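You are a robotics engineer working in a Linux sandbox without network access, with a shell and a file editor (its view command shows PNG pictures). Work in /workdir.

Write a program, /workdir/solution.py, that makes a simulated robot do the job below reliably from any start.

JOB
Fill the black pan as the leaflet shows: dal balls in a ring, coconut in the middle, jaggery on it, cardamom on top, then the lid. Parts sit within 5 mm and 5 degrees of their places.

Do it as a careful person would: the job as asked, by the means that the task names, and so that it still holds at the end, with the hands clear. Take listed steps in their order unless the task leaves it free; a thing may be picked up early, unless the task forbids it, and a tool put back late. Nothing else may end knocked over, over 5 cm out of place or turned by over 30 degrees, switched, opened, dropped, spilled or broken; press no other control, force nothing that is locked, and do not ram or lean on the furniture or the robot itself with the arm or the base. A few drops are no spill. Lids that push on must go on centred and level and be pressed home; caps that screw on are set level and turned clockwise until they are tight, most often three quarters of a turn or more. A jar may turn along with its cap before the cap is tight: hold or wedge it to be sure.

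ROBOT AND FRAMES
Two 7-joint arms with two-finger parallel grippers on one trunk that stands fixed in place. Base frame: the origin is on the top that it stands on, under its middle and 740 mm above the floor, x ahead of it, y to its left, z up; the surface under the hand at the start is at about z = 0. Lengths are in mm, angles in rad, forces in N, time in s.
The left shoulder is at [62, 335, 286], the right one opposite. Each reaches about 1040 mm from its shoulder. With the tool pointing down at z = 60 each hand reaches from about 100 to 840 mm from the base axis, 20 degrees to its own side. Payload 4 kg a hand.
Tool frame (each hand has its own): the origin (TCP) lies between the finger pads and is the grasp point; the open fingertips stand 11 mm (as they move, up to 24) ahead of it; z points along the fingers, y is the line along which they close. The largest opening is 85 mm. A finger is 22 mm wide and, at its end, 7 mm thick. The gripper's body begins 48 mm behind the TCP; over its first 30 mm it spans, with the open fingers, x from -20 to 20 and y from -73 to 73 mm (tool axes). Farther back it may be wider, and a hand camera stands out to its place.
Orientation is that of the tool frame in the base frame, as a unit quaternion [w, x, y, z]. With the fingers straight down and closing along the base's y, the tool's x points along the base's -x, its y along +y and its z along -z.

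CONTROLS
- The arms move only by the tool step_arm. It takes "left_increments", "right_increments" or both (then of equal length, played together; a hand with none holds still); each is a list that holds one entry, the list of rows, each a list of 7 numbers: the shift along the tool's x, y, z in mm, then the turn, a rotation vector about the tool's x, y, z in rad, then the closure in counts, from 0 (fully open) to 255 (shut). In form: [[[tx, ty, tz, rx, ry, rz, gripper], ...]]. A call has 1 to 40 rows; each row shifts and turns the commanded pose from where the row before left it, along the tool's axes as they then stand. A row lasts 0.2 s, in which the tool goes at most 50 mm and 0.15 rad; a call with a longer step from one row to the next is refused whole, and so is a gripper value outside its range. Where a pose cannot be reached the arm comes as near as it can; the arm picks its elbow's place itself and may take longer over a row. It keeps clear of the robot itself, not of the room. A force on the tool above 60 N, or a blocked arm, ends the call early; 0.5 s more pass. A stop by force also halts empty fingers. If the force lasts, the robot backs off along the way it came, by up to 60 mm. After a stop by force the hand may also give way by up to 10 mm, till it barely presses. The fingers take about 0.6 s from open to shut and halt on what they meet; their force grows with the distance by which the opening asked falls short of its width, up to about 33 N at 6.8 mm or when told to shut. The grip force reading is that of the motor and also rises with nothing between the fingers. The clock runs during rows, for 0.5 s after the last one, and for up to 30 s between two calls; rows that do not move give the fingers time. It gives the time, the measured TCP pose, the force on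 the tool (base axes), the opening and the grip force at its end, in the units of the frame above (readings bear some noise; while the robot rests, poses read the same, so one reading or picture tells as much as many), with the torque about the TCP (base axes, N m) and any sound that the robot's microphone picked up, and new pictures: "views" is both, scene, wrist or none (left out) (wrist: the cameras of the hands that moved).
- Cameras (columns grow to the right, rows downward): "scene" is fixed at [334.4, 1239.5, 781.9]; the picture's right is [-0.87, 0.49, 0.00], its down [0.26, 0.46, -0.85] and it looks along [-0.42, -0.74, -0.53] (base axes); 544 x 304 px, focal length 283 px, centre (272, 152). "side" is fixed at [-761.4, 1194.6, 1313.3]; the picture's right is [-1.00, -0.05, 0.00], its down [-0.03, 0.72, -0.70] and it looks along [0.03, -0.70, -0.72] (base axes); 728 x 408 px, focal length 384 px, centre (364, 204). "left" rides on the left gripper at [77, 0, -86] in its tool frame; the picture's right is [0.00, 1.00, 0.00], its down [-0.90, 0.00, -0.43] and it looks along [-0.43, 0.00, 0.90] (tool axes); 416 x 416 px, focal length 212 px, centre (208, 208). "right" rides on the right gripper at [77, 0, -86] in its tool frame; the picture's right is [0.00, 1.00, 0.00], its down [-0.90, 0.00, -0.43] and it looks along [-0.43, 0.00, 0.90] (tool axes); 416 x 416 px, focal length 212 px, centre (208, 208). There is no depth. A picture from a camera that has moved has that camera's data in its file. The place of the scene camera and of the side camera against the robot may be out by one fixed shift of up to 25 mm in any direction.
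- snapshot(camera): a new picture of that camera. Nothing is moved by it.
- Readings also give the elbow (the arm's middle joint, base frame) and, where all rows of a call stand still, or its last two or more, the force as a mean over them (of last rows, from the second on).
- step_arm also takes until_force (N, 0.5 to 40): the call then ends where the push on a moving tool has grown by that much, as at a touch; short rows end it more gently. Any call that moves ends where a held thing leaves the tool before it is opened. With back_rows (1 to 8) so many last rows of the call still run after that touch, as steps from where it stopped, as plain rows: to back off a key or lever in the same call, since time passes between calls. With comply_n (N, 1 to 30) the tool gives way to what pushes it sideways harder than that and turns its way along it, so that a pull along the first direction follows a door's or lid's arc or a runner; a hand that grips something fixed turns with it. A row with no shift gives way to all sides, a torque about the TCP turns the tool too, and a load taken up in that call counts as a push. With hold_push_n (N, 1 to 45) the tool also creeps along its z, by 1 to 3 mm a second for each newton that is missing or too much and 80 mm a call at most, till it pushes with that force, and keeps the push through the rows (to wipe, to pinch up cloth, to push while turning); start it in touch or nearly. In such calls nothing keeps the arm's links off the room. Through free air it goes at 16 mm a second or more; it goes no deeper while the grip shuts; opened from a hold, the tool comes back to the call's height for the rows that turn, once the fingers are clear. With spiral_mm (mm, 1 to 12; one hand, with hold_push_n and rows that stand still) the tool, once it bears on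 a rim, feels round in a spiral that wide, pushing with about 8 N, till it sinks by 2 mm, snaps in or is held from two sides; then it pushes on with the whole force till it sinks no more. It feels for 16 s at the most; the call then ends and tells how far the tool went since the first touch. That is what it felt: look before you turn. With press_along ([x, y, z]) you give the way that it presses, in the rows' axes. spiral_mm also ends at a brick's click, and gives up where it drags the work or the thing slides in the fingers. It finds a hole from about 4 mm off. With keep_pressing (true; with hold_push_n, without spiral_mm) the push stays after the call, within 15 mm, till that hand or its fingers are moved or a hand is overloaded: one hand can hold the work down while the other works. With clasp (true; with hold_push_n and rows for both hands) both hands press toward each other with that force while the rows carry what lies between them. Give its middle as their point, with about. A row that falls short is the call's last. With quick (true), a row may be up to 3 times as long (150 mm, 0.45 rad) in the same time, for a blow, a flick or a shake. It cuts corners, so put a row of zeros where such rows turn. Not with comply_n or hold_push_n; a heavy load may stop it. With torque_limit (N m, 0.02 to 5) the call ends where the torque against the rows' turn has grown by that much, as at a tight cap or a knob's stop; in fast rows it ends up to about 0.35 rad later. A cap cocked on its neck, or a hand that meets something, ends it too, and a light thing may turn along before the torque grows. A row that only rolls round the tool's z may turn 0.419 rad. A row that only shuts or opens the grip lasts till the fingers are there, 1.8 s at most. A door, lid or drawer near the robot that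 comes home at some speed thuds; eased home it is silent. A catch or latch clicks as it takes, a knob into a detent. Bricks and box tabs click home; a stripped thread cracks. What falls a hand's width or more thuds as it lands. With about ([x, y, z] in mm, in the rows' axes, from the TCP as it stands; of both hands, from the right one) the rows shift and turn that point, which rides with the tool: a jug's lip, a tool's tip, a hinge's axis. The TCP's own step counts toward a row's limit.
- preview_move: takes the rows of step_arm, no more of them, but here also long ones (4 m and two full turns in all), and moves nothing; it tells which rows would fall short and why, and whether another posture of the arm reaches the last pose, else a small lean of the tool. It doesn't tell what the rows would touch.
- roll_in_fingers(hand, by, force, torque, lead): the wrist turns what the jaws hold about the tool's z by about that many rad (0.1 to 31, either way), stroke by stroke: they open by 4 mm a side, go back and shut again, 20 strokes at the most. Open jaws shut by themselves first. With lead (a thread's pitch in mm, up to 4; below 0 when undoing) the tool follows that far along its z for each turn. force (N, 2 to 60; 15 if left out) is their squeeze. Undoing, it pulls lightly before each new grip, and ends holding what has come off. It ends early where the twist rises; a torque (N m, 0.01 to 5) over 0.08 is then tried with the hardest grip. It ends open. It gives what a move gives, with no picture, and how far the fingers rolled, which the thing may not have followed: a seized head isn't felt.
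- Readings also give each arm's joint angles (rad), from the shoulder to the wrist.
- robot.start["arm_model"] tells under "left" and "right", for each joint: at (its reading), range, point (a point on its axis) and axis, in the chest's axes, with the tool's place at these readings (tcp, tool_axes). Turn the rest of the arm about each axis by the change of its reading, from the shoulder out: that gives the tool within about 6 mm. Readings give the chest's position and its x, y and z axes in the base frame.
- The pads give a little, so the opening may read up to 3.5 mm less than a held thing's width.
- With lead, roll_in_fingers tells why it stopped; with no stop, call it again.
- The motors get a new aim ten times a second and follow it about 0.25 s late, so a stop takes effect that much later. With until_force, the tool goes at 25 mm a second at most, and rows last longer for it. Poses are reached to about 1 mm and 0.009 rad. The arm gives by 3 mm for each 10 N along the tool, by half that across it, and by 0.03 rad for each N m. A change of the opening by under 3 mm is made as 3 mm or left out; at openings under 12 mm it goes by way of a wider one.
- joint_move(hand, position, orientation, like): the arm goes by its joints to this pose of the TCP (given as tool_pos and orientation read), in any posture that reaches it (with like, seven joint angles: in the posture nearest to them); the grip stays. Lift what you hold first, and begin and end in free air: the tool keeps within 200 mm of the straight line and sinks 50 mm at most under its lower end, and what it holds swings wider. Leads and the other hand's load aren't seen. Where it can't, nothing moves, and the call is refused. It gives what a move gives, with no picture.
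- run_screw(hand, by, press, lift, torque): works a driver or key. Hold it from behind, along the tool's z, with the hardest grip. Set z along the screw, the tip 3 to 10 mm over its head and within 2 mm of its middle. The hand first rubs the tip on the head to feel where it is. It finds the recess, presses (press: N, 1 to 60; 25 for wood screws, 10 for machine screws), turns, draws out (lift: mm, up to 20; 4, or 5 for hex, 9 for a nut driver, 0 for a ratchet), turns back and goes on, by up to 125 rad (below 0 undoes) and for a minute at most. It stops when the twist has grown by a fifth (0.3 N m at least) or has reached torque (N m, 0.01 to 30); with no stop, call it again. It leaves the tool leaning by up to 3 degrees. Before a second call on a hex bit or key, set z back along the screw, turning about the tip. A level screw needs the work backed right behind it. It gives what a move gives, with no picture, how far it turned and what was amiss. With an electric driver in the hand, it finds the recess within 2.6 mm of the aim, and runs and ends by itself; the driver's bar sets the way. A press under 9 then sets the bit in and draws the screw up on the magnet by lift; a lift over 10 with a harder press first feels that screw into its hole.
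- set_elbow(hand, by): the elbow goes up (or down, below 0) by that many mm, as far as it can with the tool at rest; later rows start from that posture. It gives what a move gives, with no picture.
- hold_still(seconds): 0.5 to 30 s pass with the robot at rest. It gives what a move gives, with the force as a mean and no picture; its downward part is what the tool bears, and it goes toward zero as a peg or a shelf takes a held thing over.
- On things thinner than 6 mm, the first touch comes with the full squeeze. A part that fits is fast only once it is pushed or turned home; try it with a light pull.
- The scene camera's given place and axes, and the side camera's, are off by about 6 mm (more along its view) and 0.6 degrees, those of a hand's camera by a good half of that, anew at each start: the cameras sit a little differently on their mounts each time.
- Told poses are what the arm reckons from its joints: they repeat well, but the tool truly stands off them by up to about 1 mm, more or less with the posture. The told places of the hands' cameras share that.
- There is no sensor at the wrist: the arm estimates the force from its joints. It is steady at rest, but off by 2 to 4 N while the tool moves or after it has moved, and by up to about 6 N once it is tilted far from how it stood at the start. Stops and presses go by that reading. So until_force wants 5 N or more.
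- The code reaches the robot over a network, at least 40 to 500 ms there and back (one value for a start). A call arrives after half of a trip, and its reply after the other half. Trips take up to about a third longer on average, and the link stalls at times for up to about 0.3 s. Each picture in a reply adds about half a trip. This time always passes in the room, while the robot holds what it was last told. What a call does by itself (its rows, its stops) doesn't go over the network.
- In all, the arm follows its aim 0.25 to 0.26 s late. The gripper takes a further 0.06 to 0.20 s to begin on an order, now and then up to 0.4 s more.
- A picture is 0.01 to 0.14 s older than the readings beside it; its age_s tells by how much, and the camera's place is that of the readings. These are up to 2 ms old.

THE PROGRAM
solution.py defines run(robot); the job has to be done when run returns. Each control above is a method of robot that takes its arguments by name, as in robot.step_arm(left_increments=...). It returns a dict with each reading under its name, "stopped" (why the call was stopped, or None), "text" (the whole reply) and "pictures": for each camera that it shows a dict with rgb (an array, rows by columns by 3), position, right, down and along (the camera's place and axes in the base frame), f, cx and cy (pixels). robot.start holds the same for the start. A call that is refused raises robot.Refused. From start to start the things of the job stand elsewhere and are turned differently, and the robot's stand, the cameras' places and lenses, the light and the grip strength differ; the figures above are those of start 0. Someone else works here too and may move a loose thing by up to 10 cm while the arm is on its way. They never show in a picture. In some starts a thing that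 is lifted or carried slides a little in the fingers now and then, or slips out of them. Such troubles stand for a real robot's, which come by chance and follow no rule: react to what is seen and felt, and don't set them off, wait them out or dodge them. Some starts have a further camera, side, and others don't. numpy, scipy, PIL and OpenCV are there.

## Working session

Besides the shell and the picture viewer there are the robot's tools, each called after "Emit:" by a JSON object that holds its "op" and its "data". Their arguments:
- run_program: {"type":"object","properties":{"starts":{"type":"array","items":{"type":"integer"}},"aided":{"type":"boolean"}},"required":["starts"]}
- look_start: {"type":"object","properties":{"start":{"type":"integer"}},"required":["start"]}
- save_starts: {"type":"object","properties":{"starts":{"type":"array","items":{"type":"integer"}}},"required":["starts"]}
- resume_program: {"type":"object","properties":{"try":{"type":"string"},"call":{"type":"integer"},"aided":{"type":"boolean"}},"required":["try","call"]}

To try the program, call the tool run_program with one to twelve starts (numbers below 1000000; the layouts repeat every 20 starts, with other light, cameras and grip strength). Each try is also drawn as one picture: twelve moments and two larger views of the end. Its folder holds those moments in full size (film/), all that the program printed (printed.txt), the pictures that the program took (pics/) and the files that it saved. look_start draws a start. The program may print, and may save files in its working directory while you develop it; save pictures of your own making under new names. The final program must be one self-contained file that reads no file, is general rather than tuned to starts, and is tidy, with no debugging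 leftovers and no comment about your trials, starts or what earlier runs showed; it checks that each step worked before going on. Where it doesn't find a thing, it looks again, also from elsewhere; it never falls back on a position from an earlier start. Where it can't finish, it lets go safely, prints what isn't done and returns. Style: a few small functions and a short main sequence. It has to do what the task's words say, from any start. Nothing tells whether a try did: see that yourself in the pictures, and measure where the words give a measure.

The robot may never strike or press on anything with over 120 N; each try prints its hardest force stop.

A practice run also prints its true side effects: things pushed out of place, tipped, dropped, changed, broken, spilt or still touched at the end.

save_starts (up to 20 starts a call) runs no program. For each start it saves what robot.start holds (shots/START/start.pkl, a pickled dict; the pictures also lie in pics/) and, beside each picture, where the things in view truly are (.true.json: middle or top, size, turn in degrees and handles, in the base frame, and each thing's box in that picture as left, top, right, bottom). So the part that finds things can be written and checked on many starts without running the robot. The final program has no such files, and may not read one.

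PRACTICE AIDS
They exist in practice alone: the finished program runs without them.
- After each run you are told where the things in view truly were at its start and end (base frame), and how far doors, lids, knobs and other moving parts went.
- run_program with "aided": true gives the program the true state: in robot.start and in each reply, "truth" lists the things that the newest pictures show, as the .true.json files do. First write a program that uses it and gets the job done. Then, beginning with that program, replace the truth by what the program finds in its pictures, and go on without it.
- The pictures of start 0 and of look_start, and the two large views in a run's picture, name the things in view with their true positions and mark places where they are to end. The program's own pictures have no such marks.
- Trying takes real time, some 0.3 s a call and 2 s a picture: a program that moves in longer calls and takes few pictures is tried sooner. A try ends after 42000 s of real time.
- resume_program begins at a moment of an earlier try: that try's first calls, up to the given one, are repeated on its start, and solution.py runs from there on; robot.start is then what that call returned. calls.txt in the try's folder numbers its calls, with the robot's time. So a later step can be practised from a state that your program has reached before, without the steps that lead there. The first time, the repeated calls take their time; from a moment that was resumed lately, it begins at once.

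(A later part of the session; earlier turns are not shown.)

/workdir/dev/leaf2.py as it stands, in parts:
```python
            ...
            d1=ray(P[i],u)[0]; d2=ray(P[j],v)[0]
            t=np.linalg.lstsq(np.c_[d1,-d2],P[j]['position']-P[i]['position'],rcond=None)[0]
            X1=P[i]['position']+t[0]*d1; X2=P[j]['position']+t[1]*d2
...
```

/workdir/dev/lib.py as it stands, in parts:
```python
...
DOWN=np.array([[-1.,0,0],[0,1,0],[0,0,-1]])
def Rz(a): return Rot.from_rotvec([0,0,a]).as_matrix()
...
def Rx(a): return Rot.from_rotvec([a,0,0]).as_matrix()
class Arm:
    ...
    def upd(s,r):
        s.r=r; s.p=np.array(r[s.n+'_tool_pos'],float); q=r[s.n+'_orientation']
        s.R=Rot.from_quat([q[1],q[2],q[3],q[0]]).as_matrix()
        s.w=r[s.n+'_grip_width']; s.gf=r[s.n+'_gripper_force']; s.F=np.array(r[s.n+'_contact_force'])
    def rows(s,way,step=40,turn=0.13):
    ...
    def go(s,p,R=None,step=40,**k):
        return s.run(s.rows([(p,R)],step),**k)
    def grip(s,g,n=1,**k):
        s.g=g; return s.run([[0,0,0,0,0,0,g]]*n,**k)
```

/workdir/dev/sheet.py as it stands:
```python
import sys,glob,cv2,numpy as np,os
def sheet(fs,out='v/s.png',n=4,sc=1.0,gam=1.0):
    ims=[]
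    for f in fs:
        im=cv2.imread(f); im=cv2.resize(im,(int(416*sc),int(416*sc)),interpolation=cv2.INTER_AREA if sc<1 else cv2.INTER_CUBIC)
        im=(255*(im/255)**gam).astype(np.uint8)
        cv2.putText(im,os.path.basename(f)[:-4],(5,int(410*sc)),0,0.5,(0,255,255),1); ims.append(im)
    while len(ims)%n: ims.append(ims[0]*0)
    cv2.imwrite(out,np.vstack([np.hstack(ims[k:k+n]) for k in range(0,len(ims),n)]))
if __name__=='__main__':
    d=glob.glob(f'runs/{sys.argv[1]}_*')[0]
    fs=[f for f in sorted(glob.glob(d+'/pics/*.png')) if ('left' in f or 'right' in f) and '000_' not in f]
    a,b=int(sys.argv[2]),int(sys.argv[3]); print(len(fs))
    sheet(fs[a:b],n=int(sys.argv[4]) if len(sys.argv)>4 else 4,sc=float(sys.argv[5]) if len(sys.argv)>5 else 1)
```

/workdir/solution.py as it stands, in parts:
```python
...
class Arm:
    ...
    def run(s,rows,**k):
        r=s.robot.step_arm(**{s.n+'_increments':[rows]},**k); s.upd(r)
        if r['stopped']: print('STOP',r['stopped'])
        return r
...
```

View /workdir/v/s.png

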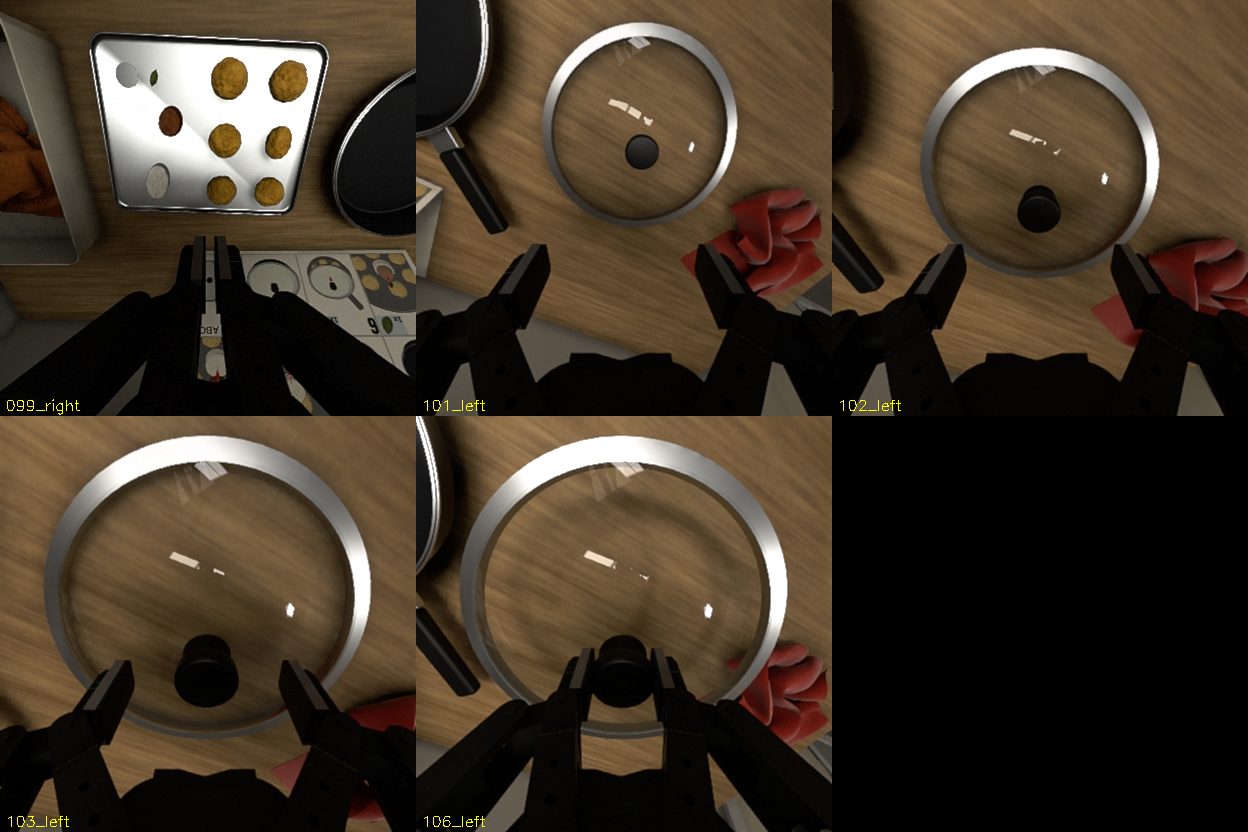

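```bash
cd /workdir; cat >> dev/lib.py <<'E'
SH={'right':np.array([60,-330,286.]),'left':np.array([60,330,286.])}
def ori(a): return Rz(np.radians(a))@DOWN
def lean(p,R,n='right',dmin=256):
    p=np.array(p,float); d=p-SH[n]; ax=np.cross([0,0,1],d); ax/=np.linalg.norm(ax)
    for a in np.arange(0,0.6,0.005):
        R1=Rot.from_rotvec(ax*a).as_matrix()@R
        if np.linalg.norm(p-309.5*R1[:,2]-SH[n])>=dmin: return R1
def tip(w): return 11+(np.sqrt(57.15**2-(37.7-(85-w)/2)**2)-43)*13/14.1
def cnt(w): return int(round(np.clip((85.3-w)/85.3*255,0,255)))
def azim(p,n='right'): return np.degrees(np.arctan2(p[1]-SH[n][1],p[0]-SH[n][0]))
E
cat dev/lib.py > solution.py; cat >> solution.py <<'E'
def run(robot):
    L=Arm(robot,'left'); A=Arm(robot,'right')
    TT=robot.start['truth']
    T={t['name']:t for t in TT}
    balls=[t for t in TT if t['name']=='dal ball']
    L.go([350,400,350],ori(30))
    def test(t,zt,w):
        c=np.array([t['centre'][0],t['centre'][1],zt])
        R=lean(c,ori(azim(c)-10)); p=c-R[:,2]*tip(w)
        A.g=cnt(t['size'][0]+14)
        A.go(p+[0,0,60],R)
        A.go(p,R,step=20)
        A.grip(cnt(w)); print(t['name'],w,A.g,A.w,A.gf,end=' ')
        r=A.go(p+[0,0,40],R,step=20,views='wrist'); print(A.w,A.gf,[ (t['centre'],t['tilt']) for t in r['truth'] if np.hypot(t['centre'][0]-c[0],t['centre'][1]-c[1])<20 and 'tray' not in t['name']])
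        A.go(p,R,step=20)
        A.grip(cnt(t['size'][0]+14)); A.go(p+[0,0,60],R)
    for b,w in zip(balls,(43.5,42.5,41.5,40.5,39.5,38.5)): test(b,8,w)
    test(T['coconut cake'],7,48); test(T['jaggery block'],7,38.5)
    tr=T['ingredient tray']; Z=Rz(np.radians(tr['yaw']+90)); c=np.array(tr['centre'])*[1,1,0]
    A.g=245
    def touch(q,R,z0):
        A.go([q[0],q[1],z0+24+15],R); A.go([q[0],q[1],z0+24],R)
        r=A.robot.step_arm(right_increments=[A.rows([([q[0],q[1],20],R)],3)],until_force=5); A.upd(r); z=A.p[2]-24; F=A.F
        A.go([q[0],q[1],z0+24+15],R); return round(z,1),F
    R=Z@ori(-90)
    A.go(c+Z@[100,-20,100],R)
    for x in (100,104,107,110,114,122,128,132,136,140):
        print('tray x',x,touch(c+Z@[x,-20,0],R,25),A.w)
    A.go(c+Z@[100,-20,100],R)
    r=A.go([400,-260,250],ori(0),views='wrist')
    print([t for t in r['truth'] if 'tray' in t['name']])
    t=T['large cardamom']; c=np.array(t['centre'])
    A.g=0; pics=[]
    for a in (-10,-50,-90,-130,-170,-210,-250):
        for h in (0,):
            R=lean(c+[0,0,40],ori(a))
            r=A.go(c+[0,0,48]+ori(a)@[-20,0,0],R,views='wrist'); pics.append(r['pictures']['right']); print(A.p)
    pickle.dump((t,pics),open('card.pkl','wb'))
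    A.go(A.p+[0,0,100])
E
```

```text
(no output)
```

Emit:
{"op": "run_program", "data": {"starts": [5], "aided": true}}

```text
start 5: the program ran to its end; ended at 148 s after 108 calls; force stops 0; side effects: none; picture: runs/006_start5/film.png
truly, at the start (base frame, mm): black puran pan middle [408.0, 79.0, 25.0], turned -91.0 degrees; dal ball middle [275.0, -176.0, 21.0], turned 94.0 degrees; dal ball middle [279.0, -251.0, 21.0], turned 144.0 degrees; dal ball middle [349.0, -172.0, 21.0], turned -166.0 degrees; dal ball middle [354.0, -246.0, 21.0], turned -116.0 degrees; dal ball middle [424.0, -167.0, 21.0], turned -66.0 degrees; dal ball middle [429.0, -242.0, 21.0], turned -16.0 degrees; coconut cake middle [425.0, -342.0, 14.0], turned 94.0 degrees; jaggery block middle [337.0, -325.0, 15.0], turned 94.0 degrees; large cardamom middle [286.0, -313.0, 8.0], turned -144.0 degrees; glass lid middle [366.0, 335.0, 34.0], turned -91.0 degrees; puran leaflet middle [646.0, -88.0, 133.0], turned -91.0 degrees; ingredient tray middle [356.0, -271.0, 9.0], turned -86.0 degrees; orange t-shirt middle [378.0, -568.0, 36.0], its own corners (two of the hem, then the upper outer ends) [[373.0, -489.0, 5.0], [381.0, -561.0, 5.0], [279.0, -617.0, 5.0], [454.0, -513.0, 5.0]], the middle of its top edge [355.0, -652.0, 9.0], 21% lying open
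truly, at the end (base frame, mm): black puran pan middle [408.0, 79.0, 25.0], turned -91.0 degrees; dal ball middle [272.0, -176.0, 21.0], turned 93.0 degrees; dal ball middle [277.0, -250.0, 21.0], turned 143.0 degrees; dal ball middle [348.0, -173.0, 21.0], turned -167.0 degrees; dal ball middle [352.0, -246.0, 21.0], turned -117.0 degrees; dal ball middle [424.0, -167.0, 21.0], turned -67.0 degrees; dal ball middle [391.0, -290.0, 21.0], turned -17.0 degrees; coconut cake middle [423.0, -343.0, 14.0], turned 93.0 degrees; jaggery block middle [335.0, -325.0, 15.0], turned 93.0 degrees; large cardamom middle [284.0, -312.0, 8.0], turned -144.0 degrees; glass lid middle [366.0, 335.0, 34.0], turned -91.0 degrees; ingredient tray middle [353.0, -271.0, 9.0], turned -87.0 degrees; orange t-shirt middle [378.0, -568.0, 36.0], its own corners (two of the hem, then the upper outer ends) [[373.0, -489.0, 5.0], [381.0, -561.0, 5.0], [279.0, -617.0, 5.0], [454.0, -513.0, 5.0]], the middle of its top edge [355.0, -652.0, 9.0], 21% lying open; washing basket middle [368.0, -565.0, 40.0], turned -180.0 degrees; red napkin middle [393.0, 579.0, 15.0], its own corners [[360.0, 550.0, 1.0], [303.0, 609.0, 7.0], [362.0, 640.0, 3.0], [485.0, 483.0, 1.0]], 33% lying open; puran leaflet middle [646.0, -88.0, 133.0], turned -91.0 degrees
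dal ball 43.5 125 43.9 2.1 43.9 1.5 [([274.0, -177.0, 60.0], 0)]
dal ball 42.5 128 43.5 2.6 43.5 2.3 [([279.0, -252.0, 61.0], 0)]
dal ball 41.5 131 43.5 4.4 43.5 4.2 [([350.0, -171.0, 60.0], 0)]
dal ball 40.5 134 43.2 5.5 43.2 5.0 [([355.0, -246.0, 60.0], 1)]
dal ball 39.5 137 42.8 7.9 42.8 6.9 [([424.0, -166.0, 60.0], 0)]
dal ball 38.5 140 38.8 0.0 38.8 0.1 []
coconut cake 48 112 49.0 2.7 49.0 2.4 [([426.0, -342.0, 54.0], 1)]
jaggery block 38.5 140 39.4 2.2 39.4 3.1 [([338.0, -325.0, 56.0], 1)]
tray x 100 (np.float64(3.8), array([ 0.4, -1.1,  1.6])) 2.4
tray x 104 (np.float64(5.7), array([-0.7, -0.1,  2.4])) 2.4
tray x 107 (np.float64(6.2), array([-0.1, -0.5,  1.2])) 2.4
tray x 110 (np.float64(11.5), array([-0.6, -0.1,  1.2])) 2.4
tray x 114 (np.float64(11.8), array([ 1. , -0.1,  2.2])) 2.4
tray x 122 (np.float64(11.8), array([ 0.4, -0.1,  1.9])) 2.4
tray x 128 (np.float64(6.0), array([-0.5,  0.8,  1.8])) 2.4
tray x 132 (np.float64(-0.4), array([ 1.7, -0.2,  1.5])) 2.4
tray x 136 (np.float64(-0.1), array([ 0.2, -0.1,  2.4])) 2.4
tray x 140 (np.float64(-0.3), array([0. , 0.6, 1. ])) 2.4
[{'name': 'ingredient tray', 'centre': [353.0, -271.0, 9.0], 'size': [300.0, 240.0, 17.0], 'yaw': -87.0, 'tilt': 0, 'foot_top_z': [0.0, 17.0]}]
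[ 306.3 -317.1   55.8]
[ 298.8 -328.9   55.9]
[ 286.3 -332.1   56. ]
[ 272.8 -329.3   56.4]
[ 267.2 -316.4   56.6]
[ 268.2 -302.8   55.6]
[ 278.7 -294.3   55.7]
```

```bash
cd /workdir; cat > dev/card.py <<'E'
import pickle,cv2,numpy as np,sys,glob
def ortho(p,c,yaw,S=10,h=16,w=11):
    gx,gy=np.meshgrid(np.arange(-w*S,w*S)/S,np.arange(-h*S,h*S)/S)
    a=np.radians(yaw); ex=np.array([np.cos(a),np.sin(a),0]); ey=np.array([-np.sin(a),np.cos(a),0])
    X=c+gx[...,None]*ex-gy[...,None]*ey-p['position']
    z=X@p['along']; u=X@p['right']/z*212+207.5; v=X@p['down']/z*212+207.5
    return cv2.remap(p['rgb'],u.astype(np.float32),v.astype(np.float32),cv2.INTER_LANCZOS4)
rows=[]
for d in sys.argv[1:]:
  for f in sorted(glob.glob(f'runs/{d}_*/card*.pkl')):
    t,P=pickle.load(open(f,'rb'))
    r=np.hstack([ortho(p,np.array(t['centre']),t['yaw'],S=8) for p in P])[...,::-1]
    r=(255*(r/255)**0.6).astype(np.uint8).copy(); cv2.putText(r,f"{f} {t['tilt']}",(3,15),0,0.5,(0,0,255),1); rows.append(r)
W=max(r.shape[1] for r in rows)
cv2.imwrite('v/t.png',np.vstack([np.pad(r,((0,0),(0,W-r.shape[1]),(0,0))) for r in rows]))
E
python3 dev/card.py 006; python3 dev/sheet.py 006 4 16 4 0.8
```

```text
16
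```

View /workdir/v/t.png

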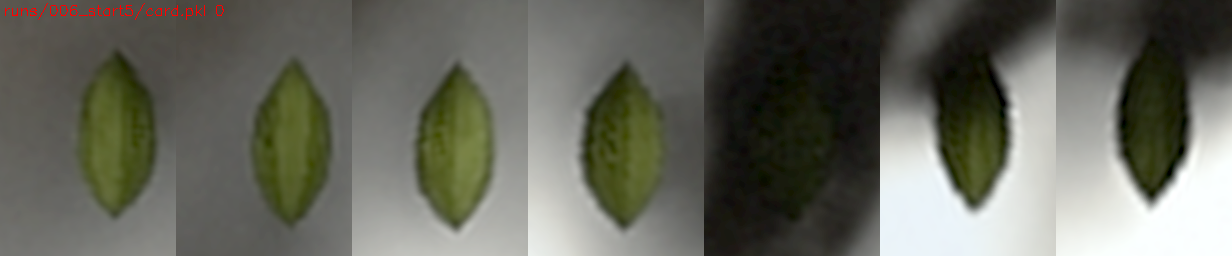

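View /workdir/v/s.png

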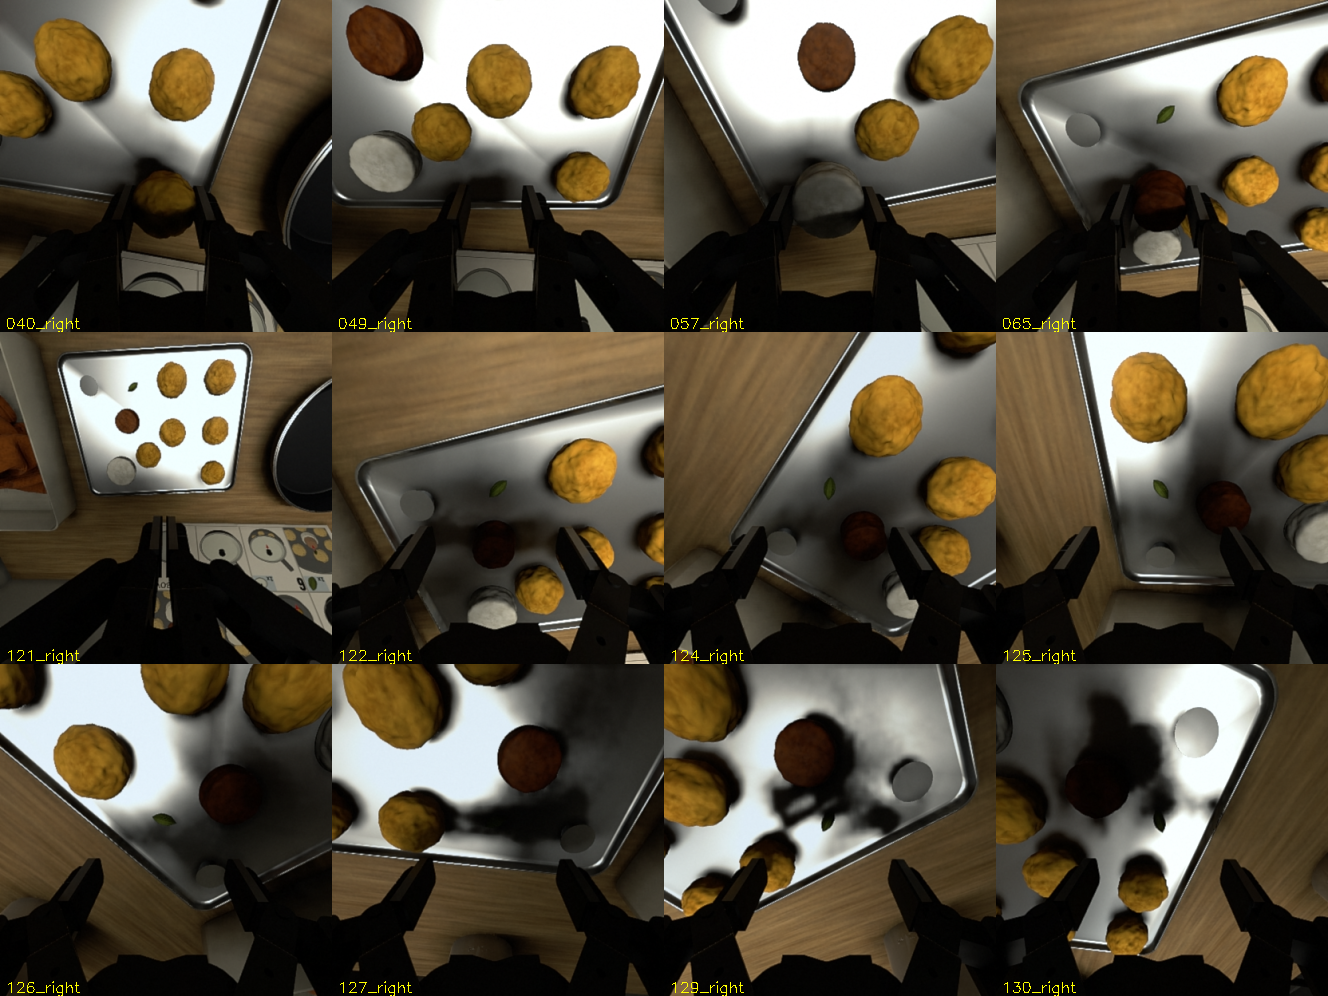

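```bash
cd /workdir; cat dev/lib.py > solution.py; cat >> solution.py <<'E'
def card(r): 
    t=[t for t in r['truth'] if 'card' in t['name']]
    return (t[0]['centre'],t[0]['yaw'],t[0]['tilt'],t[0]['foot_top_z']) if t else None
def run(robot):
    L=Arm(robot,'left'); A=Arm(robot,'right')
    TT=robot.start['truth']
    T={t['name']:t for t in TT}
    L.go([430,250,330],ori(90))
    t=T['large cardamom']; c=np.array(t['centre'])
    R=ori(t['yaw']-90-180)
    A.g=cnt(20)
    r=A.go([c[0],c[1],120],R,views='wrist'); print(card(r))
    A.go([c[0],c[1],60],R)
    A.go([c[0],c[1],29.2],R,step=10); print(A.p)
    r=A.grip(cnt(7),views='wrist'); print(A.w,A.gf,card(r))
    r=A.go([c[0],c[1],120],R,step=20,views='wrist'); print(A.w,A.gf,card(r))
    R0=ori(-90)
    A.go([430,-150,250],R0)
    P=np.array([430,60,330.])
    pics=[]
    def show(Rr,d,off=(0,0,0)):
        Lr=ori(90)
        r=A.go(P-Rr[:,2]*20,Rr)
        cp=P+[0,0,d]+np.array(off)
        r=L.go(cp-Lr@[77,0,-86],Lr,views='both'); print(A.p-(P-Rr[:,2]*20),L.p-(cp-Lr@[77,0,-86]),card(r))
        pics.append((r['pictures']['left'],A.p,A.R,card(r)))
    Rh=np.c_[[0,0,-1],[-1,0,0],[0,1,0]]
    A.go([430,-100,330],Rx(0.8)@ori(90-360+180) if 0 else R0)
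    print(robot.preview_move(right_increments=[A.rows([([430,-100,330],Rh)],1000,10)])['text'])
    Rh2=np.c_[[0,0,1],[1,0,0],[0,1,0]]
    print(robot.preview_move(right_increments=[A.rows([([430,-100,330],Rh2)],1000,10)])['text'])
    A.go([430,-100,330],ori(-180)); A.go([430,-100,330],ori(-265)); 
    A.go([430,-100,330],Rx(np.pi/2)@ori(-270)); print(A.R.round(2))
    Rh=A.R.round(0)
    show(Rh,70); show(Rh,50); show(Rh,40); show(Rh,40,(0,-8,0)); show(Rh,40,(0,15,0));show(Rh,40,(0,28,0))
    show(Rx(0.4)@Rh,40,(0,15,0)); show(Rx(0.8)@Rh,40,(0,15,0))
    pickle.dump(pics,open('held.pkl','wb'))
E
```

```text
(no output)
```

Emit:
{"op": "run_program", "data": {"starts": [2], "aided": true}}

```text
start 2: the program ran to its end; ended at 49 s after 29 calls; force stops 0; side effects: puran pod is still touched; wash basket is still touched; tee is still touched; picture: runs/007_start2/film.png
truly, at the start (base frame, mm): black puran pan middle [402.0, 64.0, 25.0], turned -91.0 degrees; dal ball middle [283.0, -160.0, 21.0], turned 90.0 degrees; dal ball middle [283.0, -235.0, 21.0], turned 140.0 degrees; dal ball middle [358.0, -160.0, 21.0], turned -170.0 degrees; dal ball middle [358.0, -235.0, 21.0], turned -120.0 degrees; dal ball middle [433.0, -160.0, 21.0], turned -70.0 degrees; dal ball middle [433.0, -235.0, 21.0], turned -20.0 degrees; coconut cake middle [423.0, -335.0, 14.0], turned 90.0 degrees; jaggery block middle [336.0, -312.0, 15.0], turned 90.0 degrees; large cardamom middle [334.0, -381.0, 8.0], turned 141.0 degrees; glass lid middle [360.0, 319.0, 34.0], turned -91.0 degrees; puran leaflet middle [640.0, -104.0, 133.0], turned -91.0 degrees; ingredient tray middle [358.0, -260.0, 9.0], turned -90.0 degrees; orange t-shirt middle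 [378.0, -568.0, 36.0], its own corners (two of the hem, then the upper outer ends) [[373.0, -489.0, 5.0], [381.0, -561.0, 5.0], [279.0, -617.0, 5.0], [454.0, -513.0, 5.0]], the middle of its top edge [355.0, -652.0, 9.0], 21% lying open; washing basket middle [368.0, -565.0, 40.0], turned -180.0 degrees
truly, at the end (base frame, mm): black puran pan middle [402.0, 64.0, 25.0], turned -91.0 degrees; dal ball middle [283.0, -160.0, 21.0], turned 90.0 degrees; dal ball middle [283.0, -235.0, 21.0], turned 140.0 degrees; dal ball middle [358.0, -160.0, 21.0], turned -170.0 degrees; dal ball middle [358.0, -235.0, 21.0], turned -120.0 degrees; dal ball middle [433.0, -160.0, 21.0], turned -70.0 degrees; dal ball middle [433.0, -235.0, 21.0], turned -20.0 degrees; coconut cake middle [423.0, -335.0, 14.0], turned 90.0 degrees; jaggery block middle [336.0, -312.0, 15.0], turned 90.0 degrees; large cardamom middle [428.0, 62.0, 333.0], turned 0.0 degrees; glass lid middle [360.0, 319.0, 34.0], turned -91.0 degrees; puran leaflet middle [640.0, -104.0, 133.0], turned -91.0 degrees; ingredient tray middle [358.0, -260.0, 9.0], turned -90.0 degrees
([334.0, -381.0, 8.0], 141.0, 0, [4.0, 13.0])
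[ 333.4 -381.5   29.6]
8.4 16.4 ([333.0, -380.0, 8.0], 141.0, 0, [4.0, 13.0])
8.4 16.3 ([333.0, -379.0, 99.0], 141.0, 0, [94.0, 103.0])
every row is in reach
every row is in reach
STOP stopped in row 12 (right hand): the arm was blocked (upper arm on something outside); the commanded pose is now the measured one
[[ 0.02 -1.   -0.01]
 [-0.35 -0.01  0.94]
 [-0.94 -0.02 -0.35]]
[-0.6  0.8 -0.2] [-0.2 -2.3 -0.8] ([428.0, 61.0, 328.0], 0.0, 90, [318.0, 339.0])
[ 0.5 -0.4 -0.3] [0.1 1.7 0.3] ([429.0, 61.0, 328.0], 0.0, 90, [318.0, 339.0])
[ 0.6 -0.4  1. ] [-0.4  0.4 -0.3] ([429.0, 61.0, 329.0], 0.0, 90, [319.0, 340.0])
[-0.3  0.2 -0.1] [-0.2 -0.6  0.1] ([428.0, 61.0, 328.0], 0.0, 90, [318.0, 339.0])
[-0.2  0.2 -0.1] [ 0.2 -0.1 -0.2] ([428.0, 61.0, 328.0], 0.0, 90, [318.0, 339.0])
[-0.1 -0.1 -0.1] [0.1 0.  0.5] ([428.0, 61.0, 328.0], 0.0, 90, [318.0, 339.0])
[ 0.1        -0.37878012  0.28836685] [-0.5 -0.2 -0.2] ([429.0, 61.0, 329.0], 0.0, 113, [318.0, 341.0])
STOP stopped in row 2 (right hand): the arm was blocked (upper arm on something outside); the commanded pose is now the measured one
[ 0.         -4.16586581  9.44712182] [-0.6  0.   0.1] ([428.0, 62.0, 333.0], 0.0, 114, [322.0, 345.0])
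```

```bash
cd /workdir; python3 - <<'E'
import pickle,glob,cv2,numpy as np
P=pickle.load(open(sorted(glob.glob('runs/*/held.pkl'))[-1],'rb'))
ims=[p[0]['rgb'][...,::-1] for p in P]
cv2.imwrite('v/s.png',np.vstack([np.hstack(ims[:4]),np.hstack(ims[4:8])]))
E
```

```text
(no output)
```

View /workdir/v/s.png

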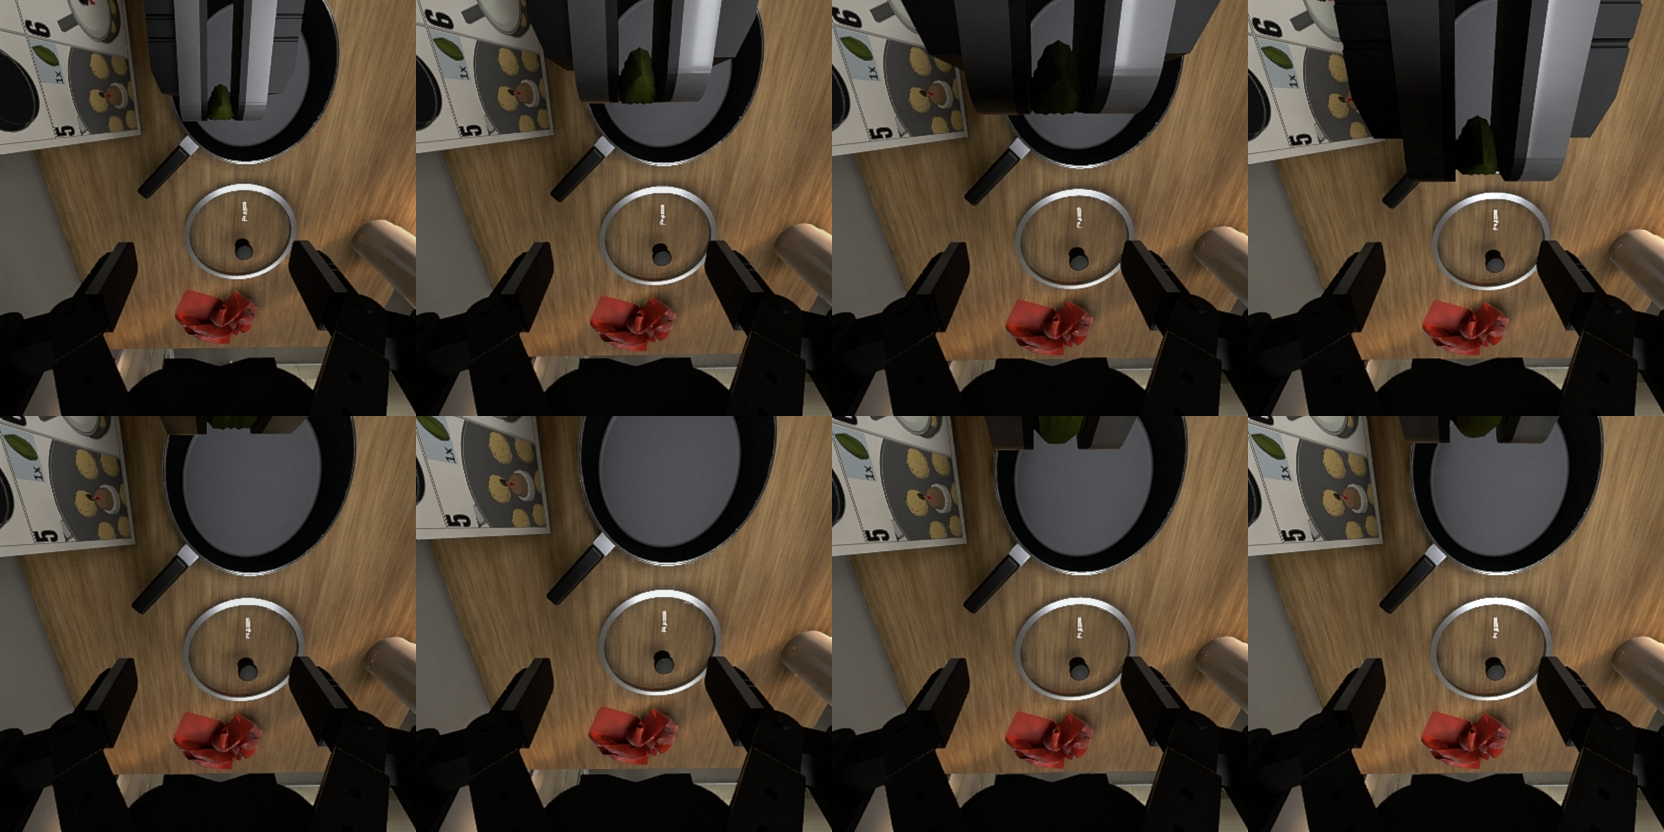

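```bash
cd /workdir; python3 - <<'E'
import pickle,glob,cv2,numpy as np
P=pickle.load(open(sorted(glob.glob('runs/*/held.pkl'))[-1],'rb'))
ims=[p[0]['rgb'][...,::-1] for p in P]
o=[cv2.resize((255*(ims[k][y:y+100,175:275]/255)**0.5).astype(np.uint8),None,fx=5,fy=5,interpolation=cv2.INTER_CUBIC) for k,y in ((1,25),(2,30),(3,90))]
cv2.imwrite('v/s.png',np.hstack(o))
E
```

```text
(no output)
```

View /workdir/v/s.png

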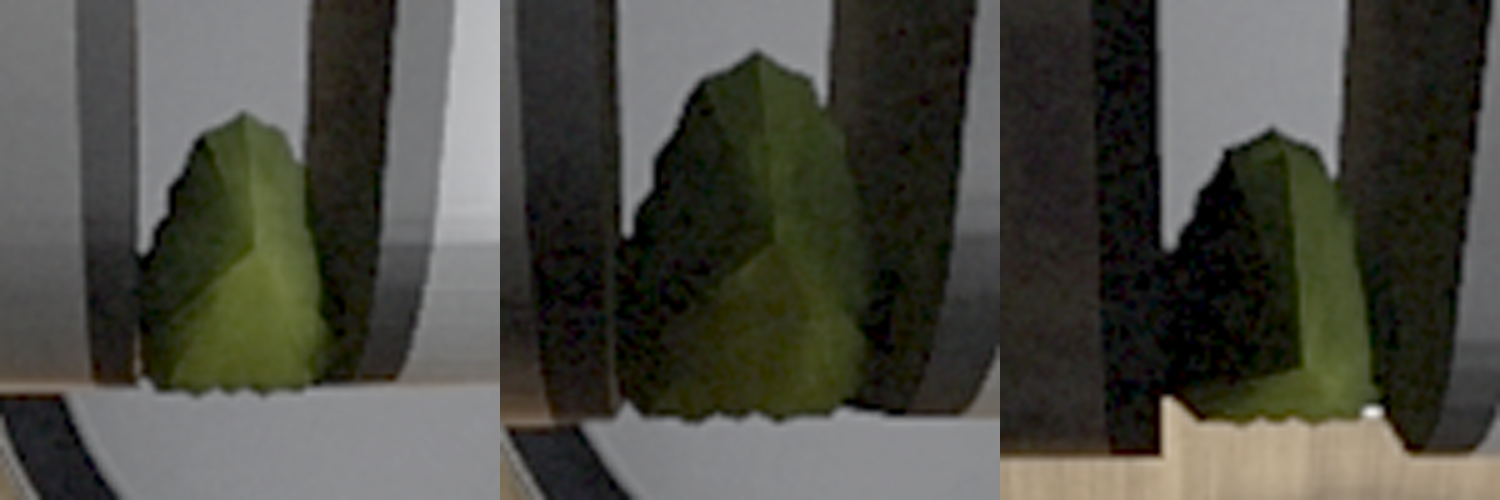

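```bash
cd /workdir; cat >> dev/lib.py <<'E'
def card(r): 
    t=[t for t in r['truth'] if 'card' in t['name']]
    return t[0] if t else None
def cs(r):
    t=card(r); return t and (t['centre'],t['yaw'],t['tilt'],t['foot_top_z'])
def wrap(a,lo,span=360): return (a-lo)%span+lo
E
cat dev/lib.py > solution.py; cat >> solution.py <<'E'
def run(robot):
    L=Arm(robot,'left'); A=Arm(robot,'right')
    T={t['name']:t for t in robot.start['truth']}
    L.go([330,400,330],ori(40))
    t=T['large cardamom']; c=np.array(t['centre']); floor=4
    pan=np.array(T['black puran pan']['centre'])+[-35,-35,0]
    rng=np.random.default_rng(0)
    for k in range(26):
        c=np.array(t['centre']); R=ori(wrap(t['yaw']-90,-170,180))
        A.g=cnt(20)
        A.go([c[0],c[1],120 if k==0 else 60],R)
        A.go([c[0],c[1],floor+25],R,step=10)
        r=A.grip(255,views='wrist'); print('grip',A.w,A.gf,cs(r),end=' ')
        r=A.go([c[0],c[1],120 if k==0 else 50],R,step=20); print(A.w,end=' ')
        floor=4.8
        a=[0.2,0.35,0.5,0.6,0.7,0.8][k%6]
        R=Rx(a)@ori(0)
        q=np.array([pan[0],pan[1]+30,floor+1.5+12*np.sin(a)])
        if k==0: A.go([q[0],q[1],120],ori(0))
        A.go(q-R[:,2]*24+[0,0,15],R)
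        r=A.go(q-R[:,2]*24,R,step=10)
        A.grip(cnt(14))
        r=A.go(A.p+[0,0,40],R,views='wrist'); print('roll',round(np.degrees(a)),'->',cs(r))
        if card(r) is None: r=A.go([pan[0]+20,pan[1],120],ori(0),views='wrist'); print(cs(r))
        t=card(r)
    A.go(A.p+[0,0,100])
E
```

```text
(no output)
```

Emit:
{"op": "run_program", "data": {"starts": [2], "aided": true}}

```text
start 2: the program crashed; ended at 36 s after 19 calls; force stops 0; side effects: none; picture: runs/008_start2/film.png
truly, at the start (base frame, mm): black puran pan middle [402.0, 64.0, 25.0], turned -91.0 degrees; dal ball middle [283.0, -160.0, 21.0], turned 90.0 degrees; dal ball middle [283.0, -235.0, 21.0], turned 140.0 degrees; dal ball middle [358.0, -160.0, 21.0], turned -170.0 degrees; dal ball middle [358.0, -235.0, 21.0], turned -120.0 degrees; dal ball middle [433.0, -160.0, 21.0], turned -70.0 degrees; dal ball middle [433.0, -235.0, 21.0], turned -20.0 degrees; coconut cake middle [423.0, -335.0, 14.0], turned 90.0 degrees; jaggery block middle [336.0, -312.0, 15.0], turned 90.0 degrees; large cardamom middle [334.0, -381.0, 8.0], turned 141.0 degrees; glass lid middle [360.0, 319.0, 34.0], turned -91.0 degrees; puran leaflet middle [640.0, -104.0, 133.0], turned -91.0 degrees; ingredient tray middle [358.0, -260.0, 9.0], turned -90.0 degrees; orange t-shirt middle [378.0, -568.0, 36.0], its own corners (two of the hem, then the upper outer ends) [[373.0, -489.0, 5.0], [381.0, -561.0, 5.0], [279.0, -617.0, 5.0], [454.0, -513.0, 5.0]], the middle of its top edge [355.0, -652.0, 9.0], 21% lying open; washing basket middle [368.0, -565.0, 40.0], turned -180.0 degrees
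truly, at the end (base frame, mm): black puran pan middle [399.0, 57.0, 25.0], turned -89.0 degrees; dal ball middle [283.0, -160.0, 21.0], turned 90.0 degrees; dal ball middle [283.0, -235.0, 21.0], turned 140.0 degrees; dal ball middle [358.0, -160.0, 21.0], turned -170.0 degrees; dal ball middle [358.0, -235.0, 21.0], turned -120.0 degrees; dal ball middle [433.0, -160.0, 21.0], turned -70.0 degrees; dal ball middle [433.0, -235.0, 21.0], turned -20.0 degrees; coconut cake middle [423.0, -335.0, 14.0], turned 90.0 degrees; jaggery block middle [336.0, -312.0, 15.0], turned 90.0 degrees; glass lid middle [360.0, 319.0, 34.0], turned -91.0 degrees; puran leaflet middle [640.0, -104.0, 133.0], turned -91.0 degrees; ingredient tray middle [358.0, -260.0, 9.0], turned -90.0 degrees; red napkin middle [393.0, 579.0, 15.0], its own corners [[360.0, 550.0, 1.0], [303.0, 609.0, 7.0], [362.0, 640.0, 3.0], [485.0, 483.0, 1.0]], 33% lying open
grip 7.3 27.2 ([333.0, -380.0, 8.0], 141.0, 0, [4.0, 13.0]) 7.3 roll 11 -> ([349.0, -61.0, 8.0], 51.0, 111, [2.0, 14.0])
grip 0.0 22.1 None 0.0 roll 20 -> None
None
Traceback (most recent call last):
  File "solution.py", line 57, in run
    c=np.array(t['centre']); R=ori(wrap(t['yaw']-90,-170,180))
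               ~^^^^^^^^^^
TypeError: 'NoneType' object is not subscriptable
```

```bash
cd /workdir; python3 dev/sheet.py 008 0 8 4 0.9; cat runs/008_start2/calls.txt | tr '\n' ';'
```

```text
5
1 2.8 s step_arm;2 7.2 s step_arm;3 10.0 s step_arm;4 11.4 s step_arm;5 13.3 s step_arm;6 17.1 s step_arm;7 18.1 s step_arm;8 19.1 s step_arm;9 20.3 s step_arm;10 22.1 s step_arm;11 24.3 s step_arm;12 25.7 s step_arm;13 26.9 s step_arm;14 28.0 s step_arm;15 29.4 s step_arm;16 31.9 s step_arm;17 33.3 s step_arm;18 34.3 s step_arm;19 35.5 s step_arm;
```

View /workdir/v/s.png

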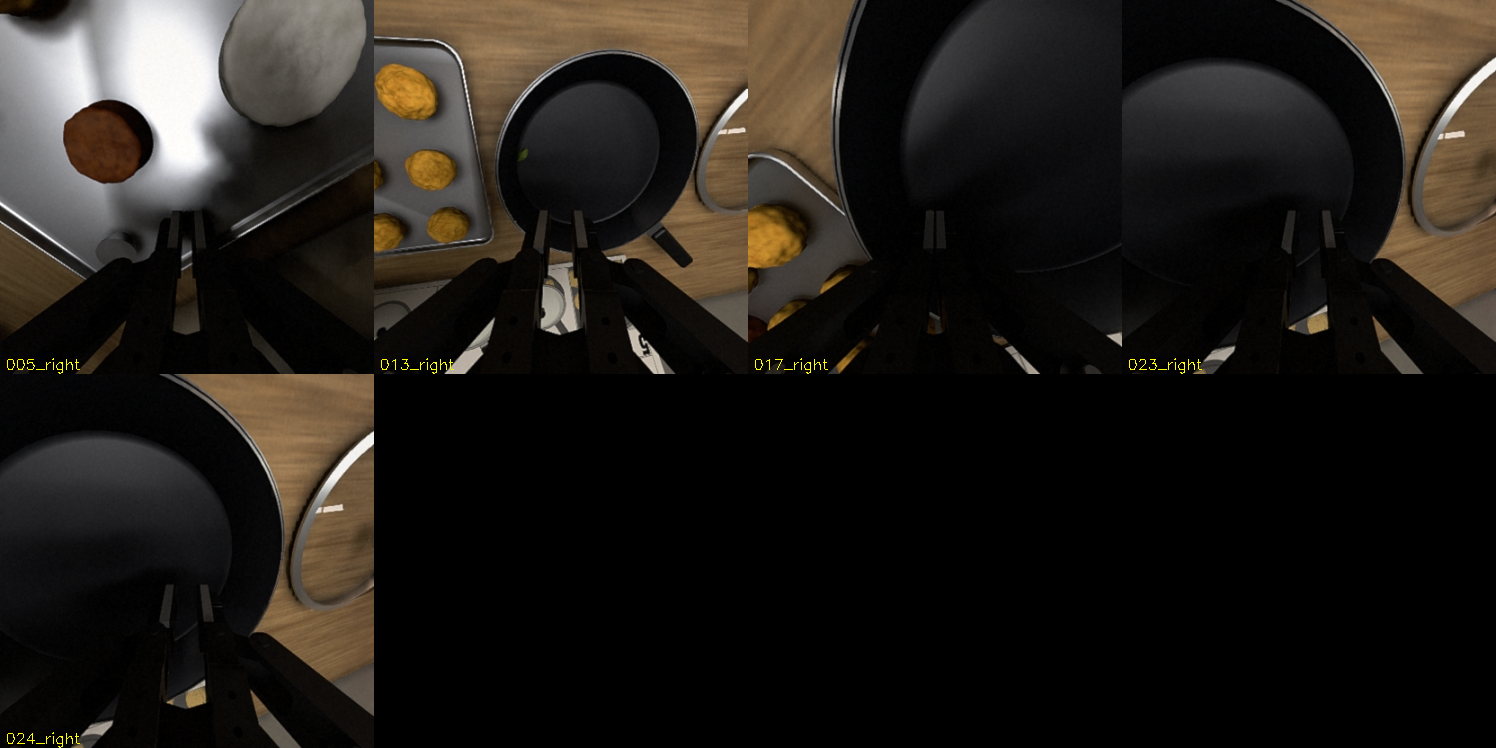

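```bash
cd /workdir; for f in runs/008_start2/pics/0[012][1-9]*_right.json; do echo $f; cat $f; echo; done; cat runs/008_start2/printed.txt | head
```

```text
runs/008_start2/pics/005_right.json
{"position": [382.3, -321.0, 114.2], "right": [0.7766, -0.6299, -0.0011], "down": [-0.5683, -0.7013, 0.4303], "along": [-0.2718, -0.3336, -0.9027], "f": 212.0, "cx": 208.0, "cy": 208.0, "age_s": 0.083}
runs/008_start2/pics/013_right.json
{"position": [288.4, -60.0, 241.2], "right": [0.0012, 0.9806, 0.1962], "down": [0.9041, -0.0849, 0.4189], "along": [0.4273, 0.1768, -0.8866], "f": 212.0, "cx": 208.0, "cy": 208.0, "age_s": 0.09}
runs/008_start2/pics/017_right.json
{"position": [290.0, -14.0, 125.7], "right": [0.6282, 0.7781, -0.0029], "down": [0.7034, -0.5664, 0.4294], "along": [0.3325, -0.2718, -0.9031], "f": 212.0, "cx": 208.0, "cy": 208.0, "age_s": 0.07}
runs/008_start2/pics/023_right.json
{"position": [290.4, 22.3, 153.3], "right": [0.006, 0.9413, 0.3375], "down": [0.9004, -0.1519, 0.4076], "along": [0.4349, 0.3014, -0.8485], "f": 212.0, "cx": 208.0, "cy": 208.0, "age_s": 0.092}
runs/008_start2/pics/024_right.json
{"position": [290.7, 22.2, 153.1], "right": [0.0058, 0.941, 0.3384], "down": [0.9009, -0.1517, 0.4067], "along": [0.434, 0.3025, -0.8486], "f": 212.0, "cx": 208.0, "cy": 208.0, "age_s": 0.063}
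grip 7.3 27.2 ([333.0, -380.0, 8.0], 141.0, 0, [4.0, 13.0]) 7.3 roll 11 -> ([349.0, -61.0, 8.0], 51.0, 111, [2.0, 14.0])
grip 0.0 22.1 None 0.0 roll 20 -> None
None
Traceback (most recent call last):
  File "solution.py", line 57, in run
    c=np.array(t['centre']); R=ori(wrap(t['yaw']-90,-170,180))
```

```bash
cd /workdir; python3 - <<'E'
s=open('solution.py').read()
s=s.replace("        if r['stopped']: print('STOP',r['stopped'])","        print(s.n,s.p,s.w,r['stopped'],r['right_joint angles'],[l for l in r['text'].split('\\n') if not l.startswith(('left_','right_','chest','time'))])").replace("range(26)","range(1)")
open('solution.py','w').write(s)
E
```

```text
(no output)
```

Emit:
{"op": "run_program", "data": {"starts": [2], "aided": true}}

```text
start 2: the program ran to its end; ended at 26 s after 12 calls; force stops 0; side effects: none; picture: runs/009_start2/film.png
truly, at the start (base frame, mm): black puran pan middle [402.0, 64.0, 25.0], turned -91.0 degrees; dal ball middle [283.0, -160.0, 21.0], turned 90.0 degrees; dal ball middle [283.0, -235.0, 21.0], turned 140.0 degrees; dal ball middle [358.0, -160.0, 21.0], turned -170.0 degrees; dal ball middle [358.0, -235.0, 21.0], turned -120.0 degrees; dal ball middle [433.0, -160.0, 21.0], turned -70.0 degrees; dal ball middle [433.0, -235.0, 21.0], turned -20.0 degrees; coconut cake middle [423.0, -335.0, 14.0], turned 90.0 degrees; jaggery block middle [336.0, -312.0, 15.0], turned 90.0 degrees; large cardamom middle [334.0, -381.0, 8.0], turned 141.0 degrees; glass lid middle [360.0, 319.0, 34.0], turned -91.0 degrees; puran leaflet middle [640.0, -104.0, 133.0], turned -91.0 degrees; ingredient tray middle [358.0, -260.0, 9.0], turned -90.0 degrees; orange t-shirt middle [378.0, -568.0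, 36.0], its own corners (two of the hem, then the upper outer ends) [[373.0, -489.0, 5.0], [381.0, -561.0, 5.0], [279.0, -617.0, 5.0], [454.0, -513.0, 5.0]], the middle of its top edge [355.0, -652.0, 9.0], 21% lying open; washing basket middle [368.0, -565.0, 40.0], turned -180.0 degrees
truly, at the end (base frame, mm): black puran pan middle [402.0, 64.0, 25.0], turned -91.0 degrees; dal ball middle [283.0, -160.0, 21.0], turned 90.0 degrees; dal ball middle [283.0, -235.0, 21.0], turned 140.0 degrees; dal ball middle [358.0, -160.0, 21.0], turned -170.0 degrees; dal ball middle [358.0, -235.0, 21.0], turned -120.0 degrees; dal ball middle [433.0, -160.0, 21.0], turned -70.0 degrees; dal ball middle [433.0, -235.0, 21.0], turned -20.0 degrees; coconut cake middle [423.0, -335.0, 14.0], turned 90.0 degrees; jaggery block middle [336.0, -312.0, 15.0], turned 90.0 degrees; glass lid middle [360.0, 319.0, 34.0], turned -91.0 degrees; puran leaflet middle [640.0, -104.0, 133.0], turned -91.0 degrees; ingredient tray middle [358.0, -260.0, 9.0], turned -90.0 degrees; red napkin middle [393.0, 579.0, 15.0], its own corners [[360.0, 550.0, 1.0], [303.0, 609.0, 7.0], [362.0, 640.0, 3.0], [485.0, 483.0, 1.0]], 33% lying open
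 1.241, 1.749, 0.456, 1.56, 2.381] ["left joints allow a turn about the tool's z of: [0.349, -5.76]"]
right [ 333.8 -380.6  119.6] 19.6 None [2.203, -0.347, 2.297, 2.334, 0.454, 0.62, 0.634] ["right joints allow a turn about the tool's z of: [4.189, -3.665]"]
right [ 333.4 -380.7   28.9] 19.6 None [2.581, -0.579, 2.749, 2.412, 0.857, 0.288, 0.284] ["right joints allow a turn about the tool's z of: [4.014, -3.316]"]
right [ 333.2 -380.9   29.3] 0.0 None [2.581, -0.578, 2.749, 2.414, 0.857, 0.286, 0.284] ["right joints allow a turn about the tool's z of: [4.014, -3.316]"]
grip 0.0 21.5 ([361.0, -366.0, 8.0], 147.0, 0, [4.0, 13.0]) right [ 334.2 -380.9  120.1] 0.0 None [2.176, -0.36, 2.257, 2.332, 0.482, 0.63, 0.6] ["right joints allow a turn about the tool's z of: [4.189, -3.665]"]
0.0 right [358.9 -46.4 119.6] 0.0 None [3.061, -1.047, 1.663, 1.923, 1.089, 1.319, 0.845] ['right hand out of reach, approached as far as the arm can: row 14 (row 14: joint 1 at its end (1 is at the shoulder); short by 8.0 mm and 0.035 rad)', "right joints allow a turn about the tool's z of: [3.84, -2.269]"]
right [360.2 -44.8 118.7] 0.0 None [3.061, -1.066, 1.646, 1.925, 1.112, 1.332, 0.838] ['right hand out of reach, approached as far as the arm can: row 1 (row 1: joint 1 at its end (1 is at the shoulder); short by 22.0 mm and 0.105 rad)', "right joints allow a turn about the tool's z of: [3.84, -2.269]"]
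right [361.4 -42.1 116.3] 0.0 None [3.061, -1.082, 1.637, 1.927, 1.131, 1.335, 0.841] ['right hand out of reach, approached as far as the arm can: row 1 (row 1: joint 1 at its end (1 is at the shoulder); short by 6.0 mm and 0.035 rad)', "right joints allow a turn about the tool's z of: [3.84, -2.269]"]
right [361.8 -42.3 116.4] 14.0 None [3.06, -1.082, 1.637, 1.927, 1.131, 1.335, 0.841] ["right joints allow a turn about the tool's z of: [3.84, -2.269]"]
right [361.5 -43.  156.4] 14.0 None [2.897, -1.138, 1.407, 2.011, 1.166, 1.33, 1.346] ["right joints allow a turn about the tool's z of: [5.061, -1.745]"]
roll 11 -> None
right [374.8  -8.3 139.2] 14.0 None [3.06, -1.031, 1.646, 1.861, 1.086, 1.255, 1.433] ['right hand out of reach, approached as far as the arm can: row 2 (row 2: joint 1 at its end (1 is at the shoulder); short by 17.0 mm and 0.035 rad)', "right joints allow a turn about the tool's z of: [4.538, -1.571]"]
None
right [374.5  -8.3 239.6] 14.0 None [3.026, -0.909, 1.501, 1.7, 0.913, 1.438, 1.541] ["right joints allow a turn about the tool's z of: [4.887, -1.571]"]
```

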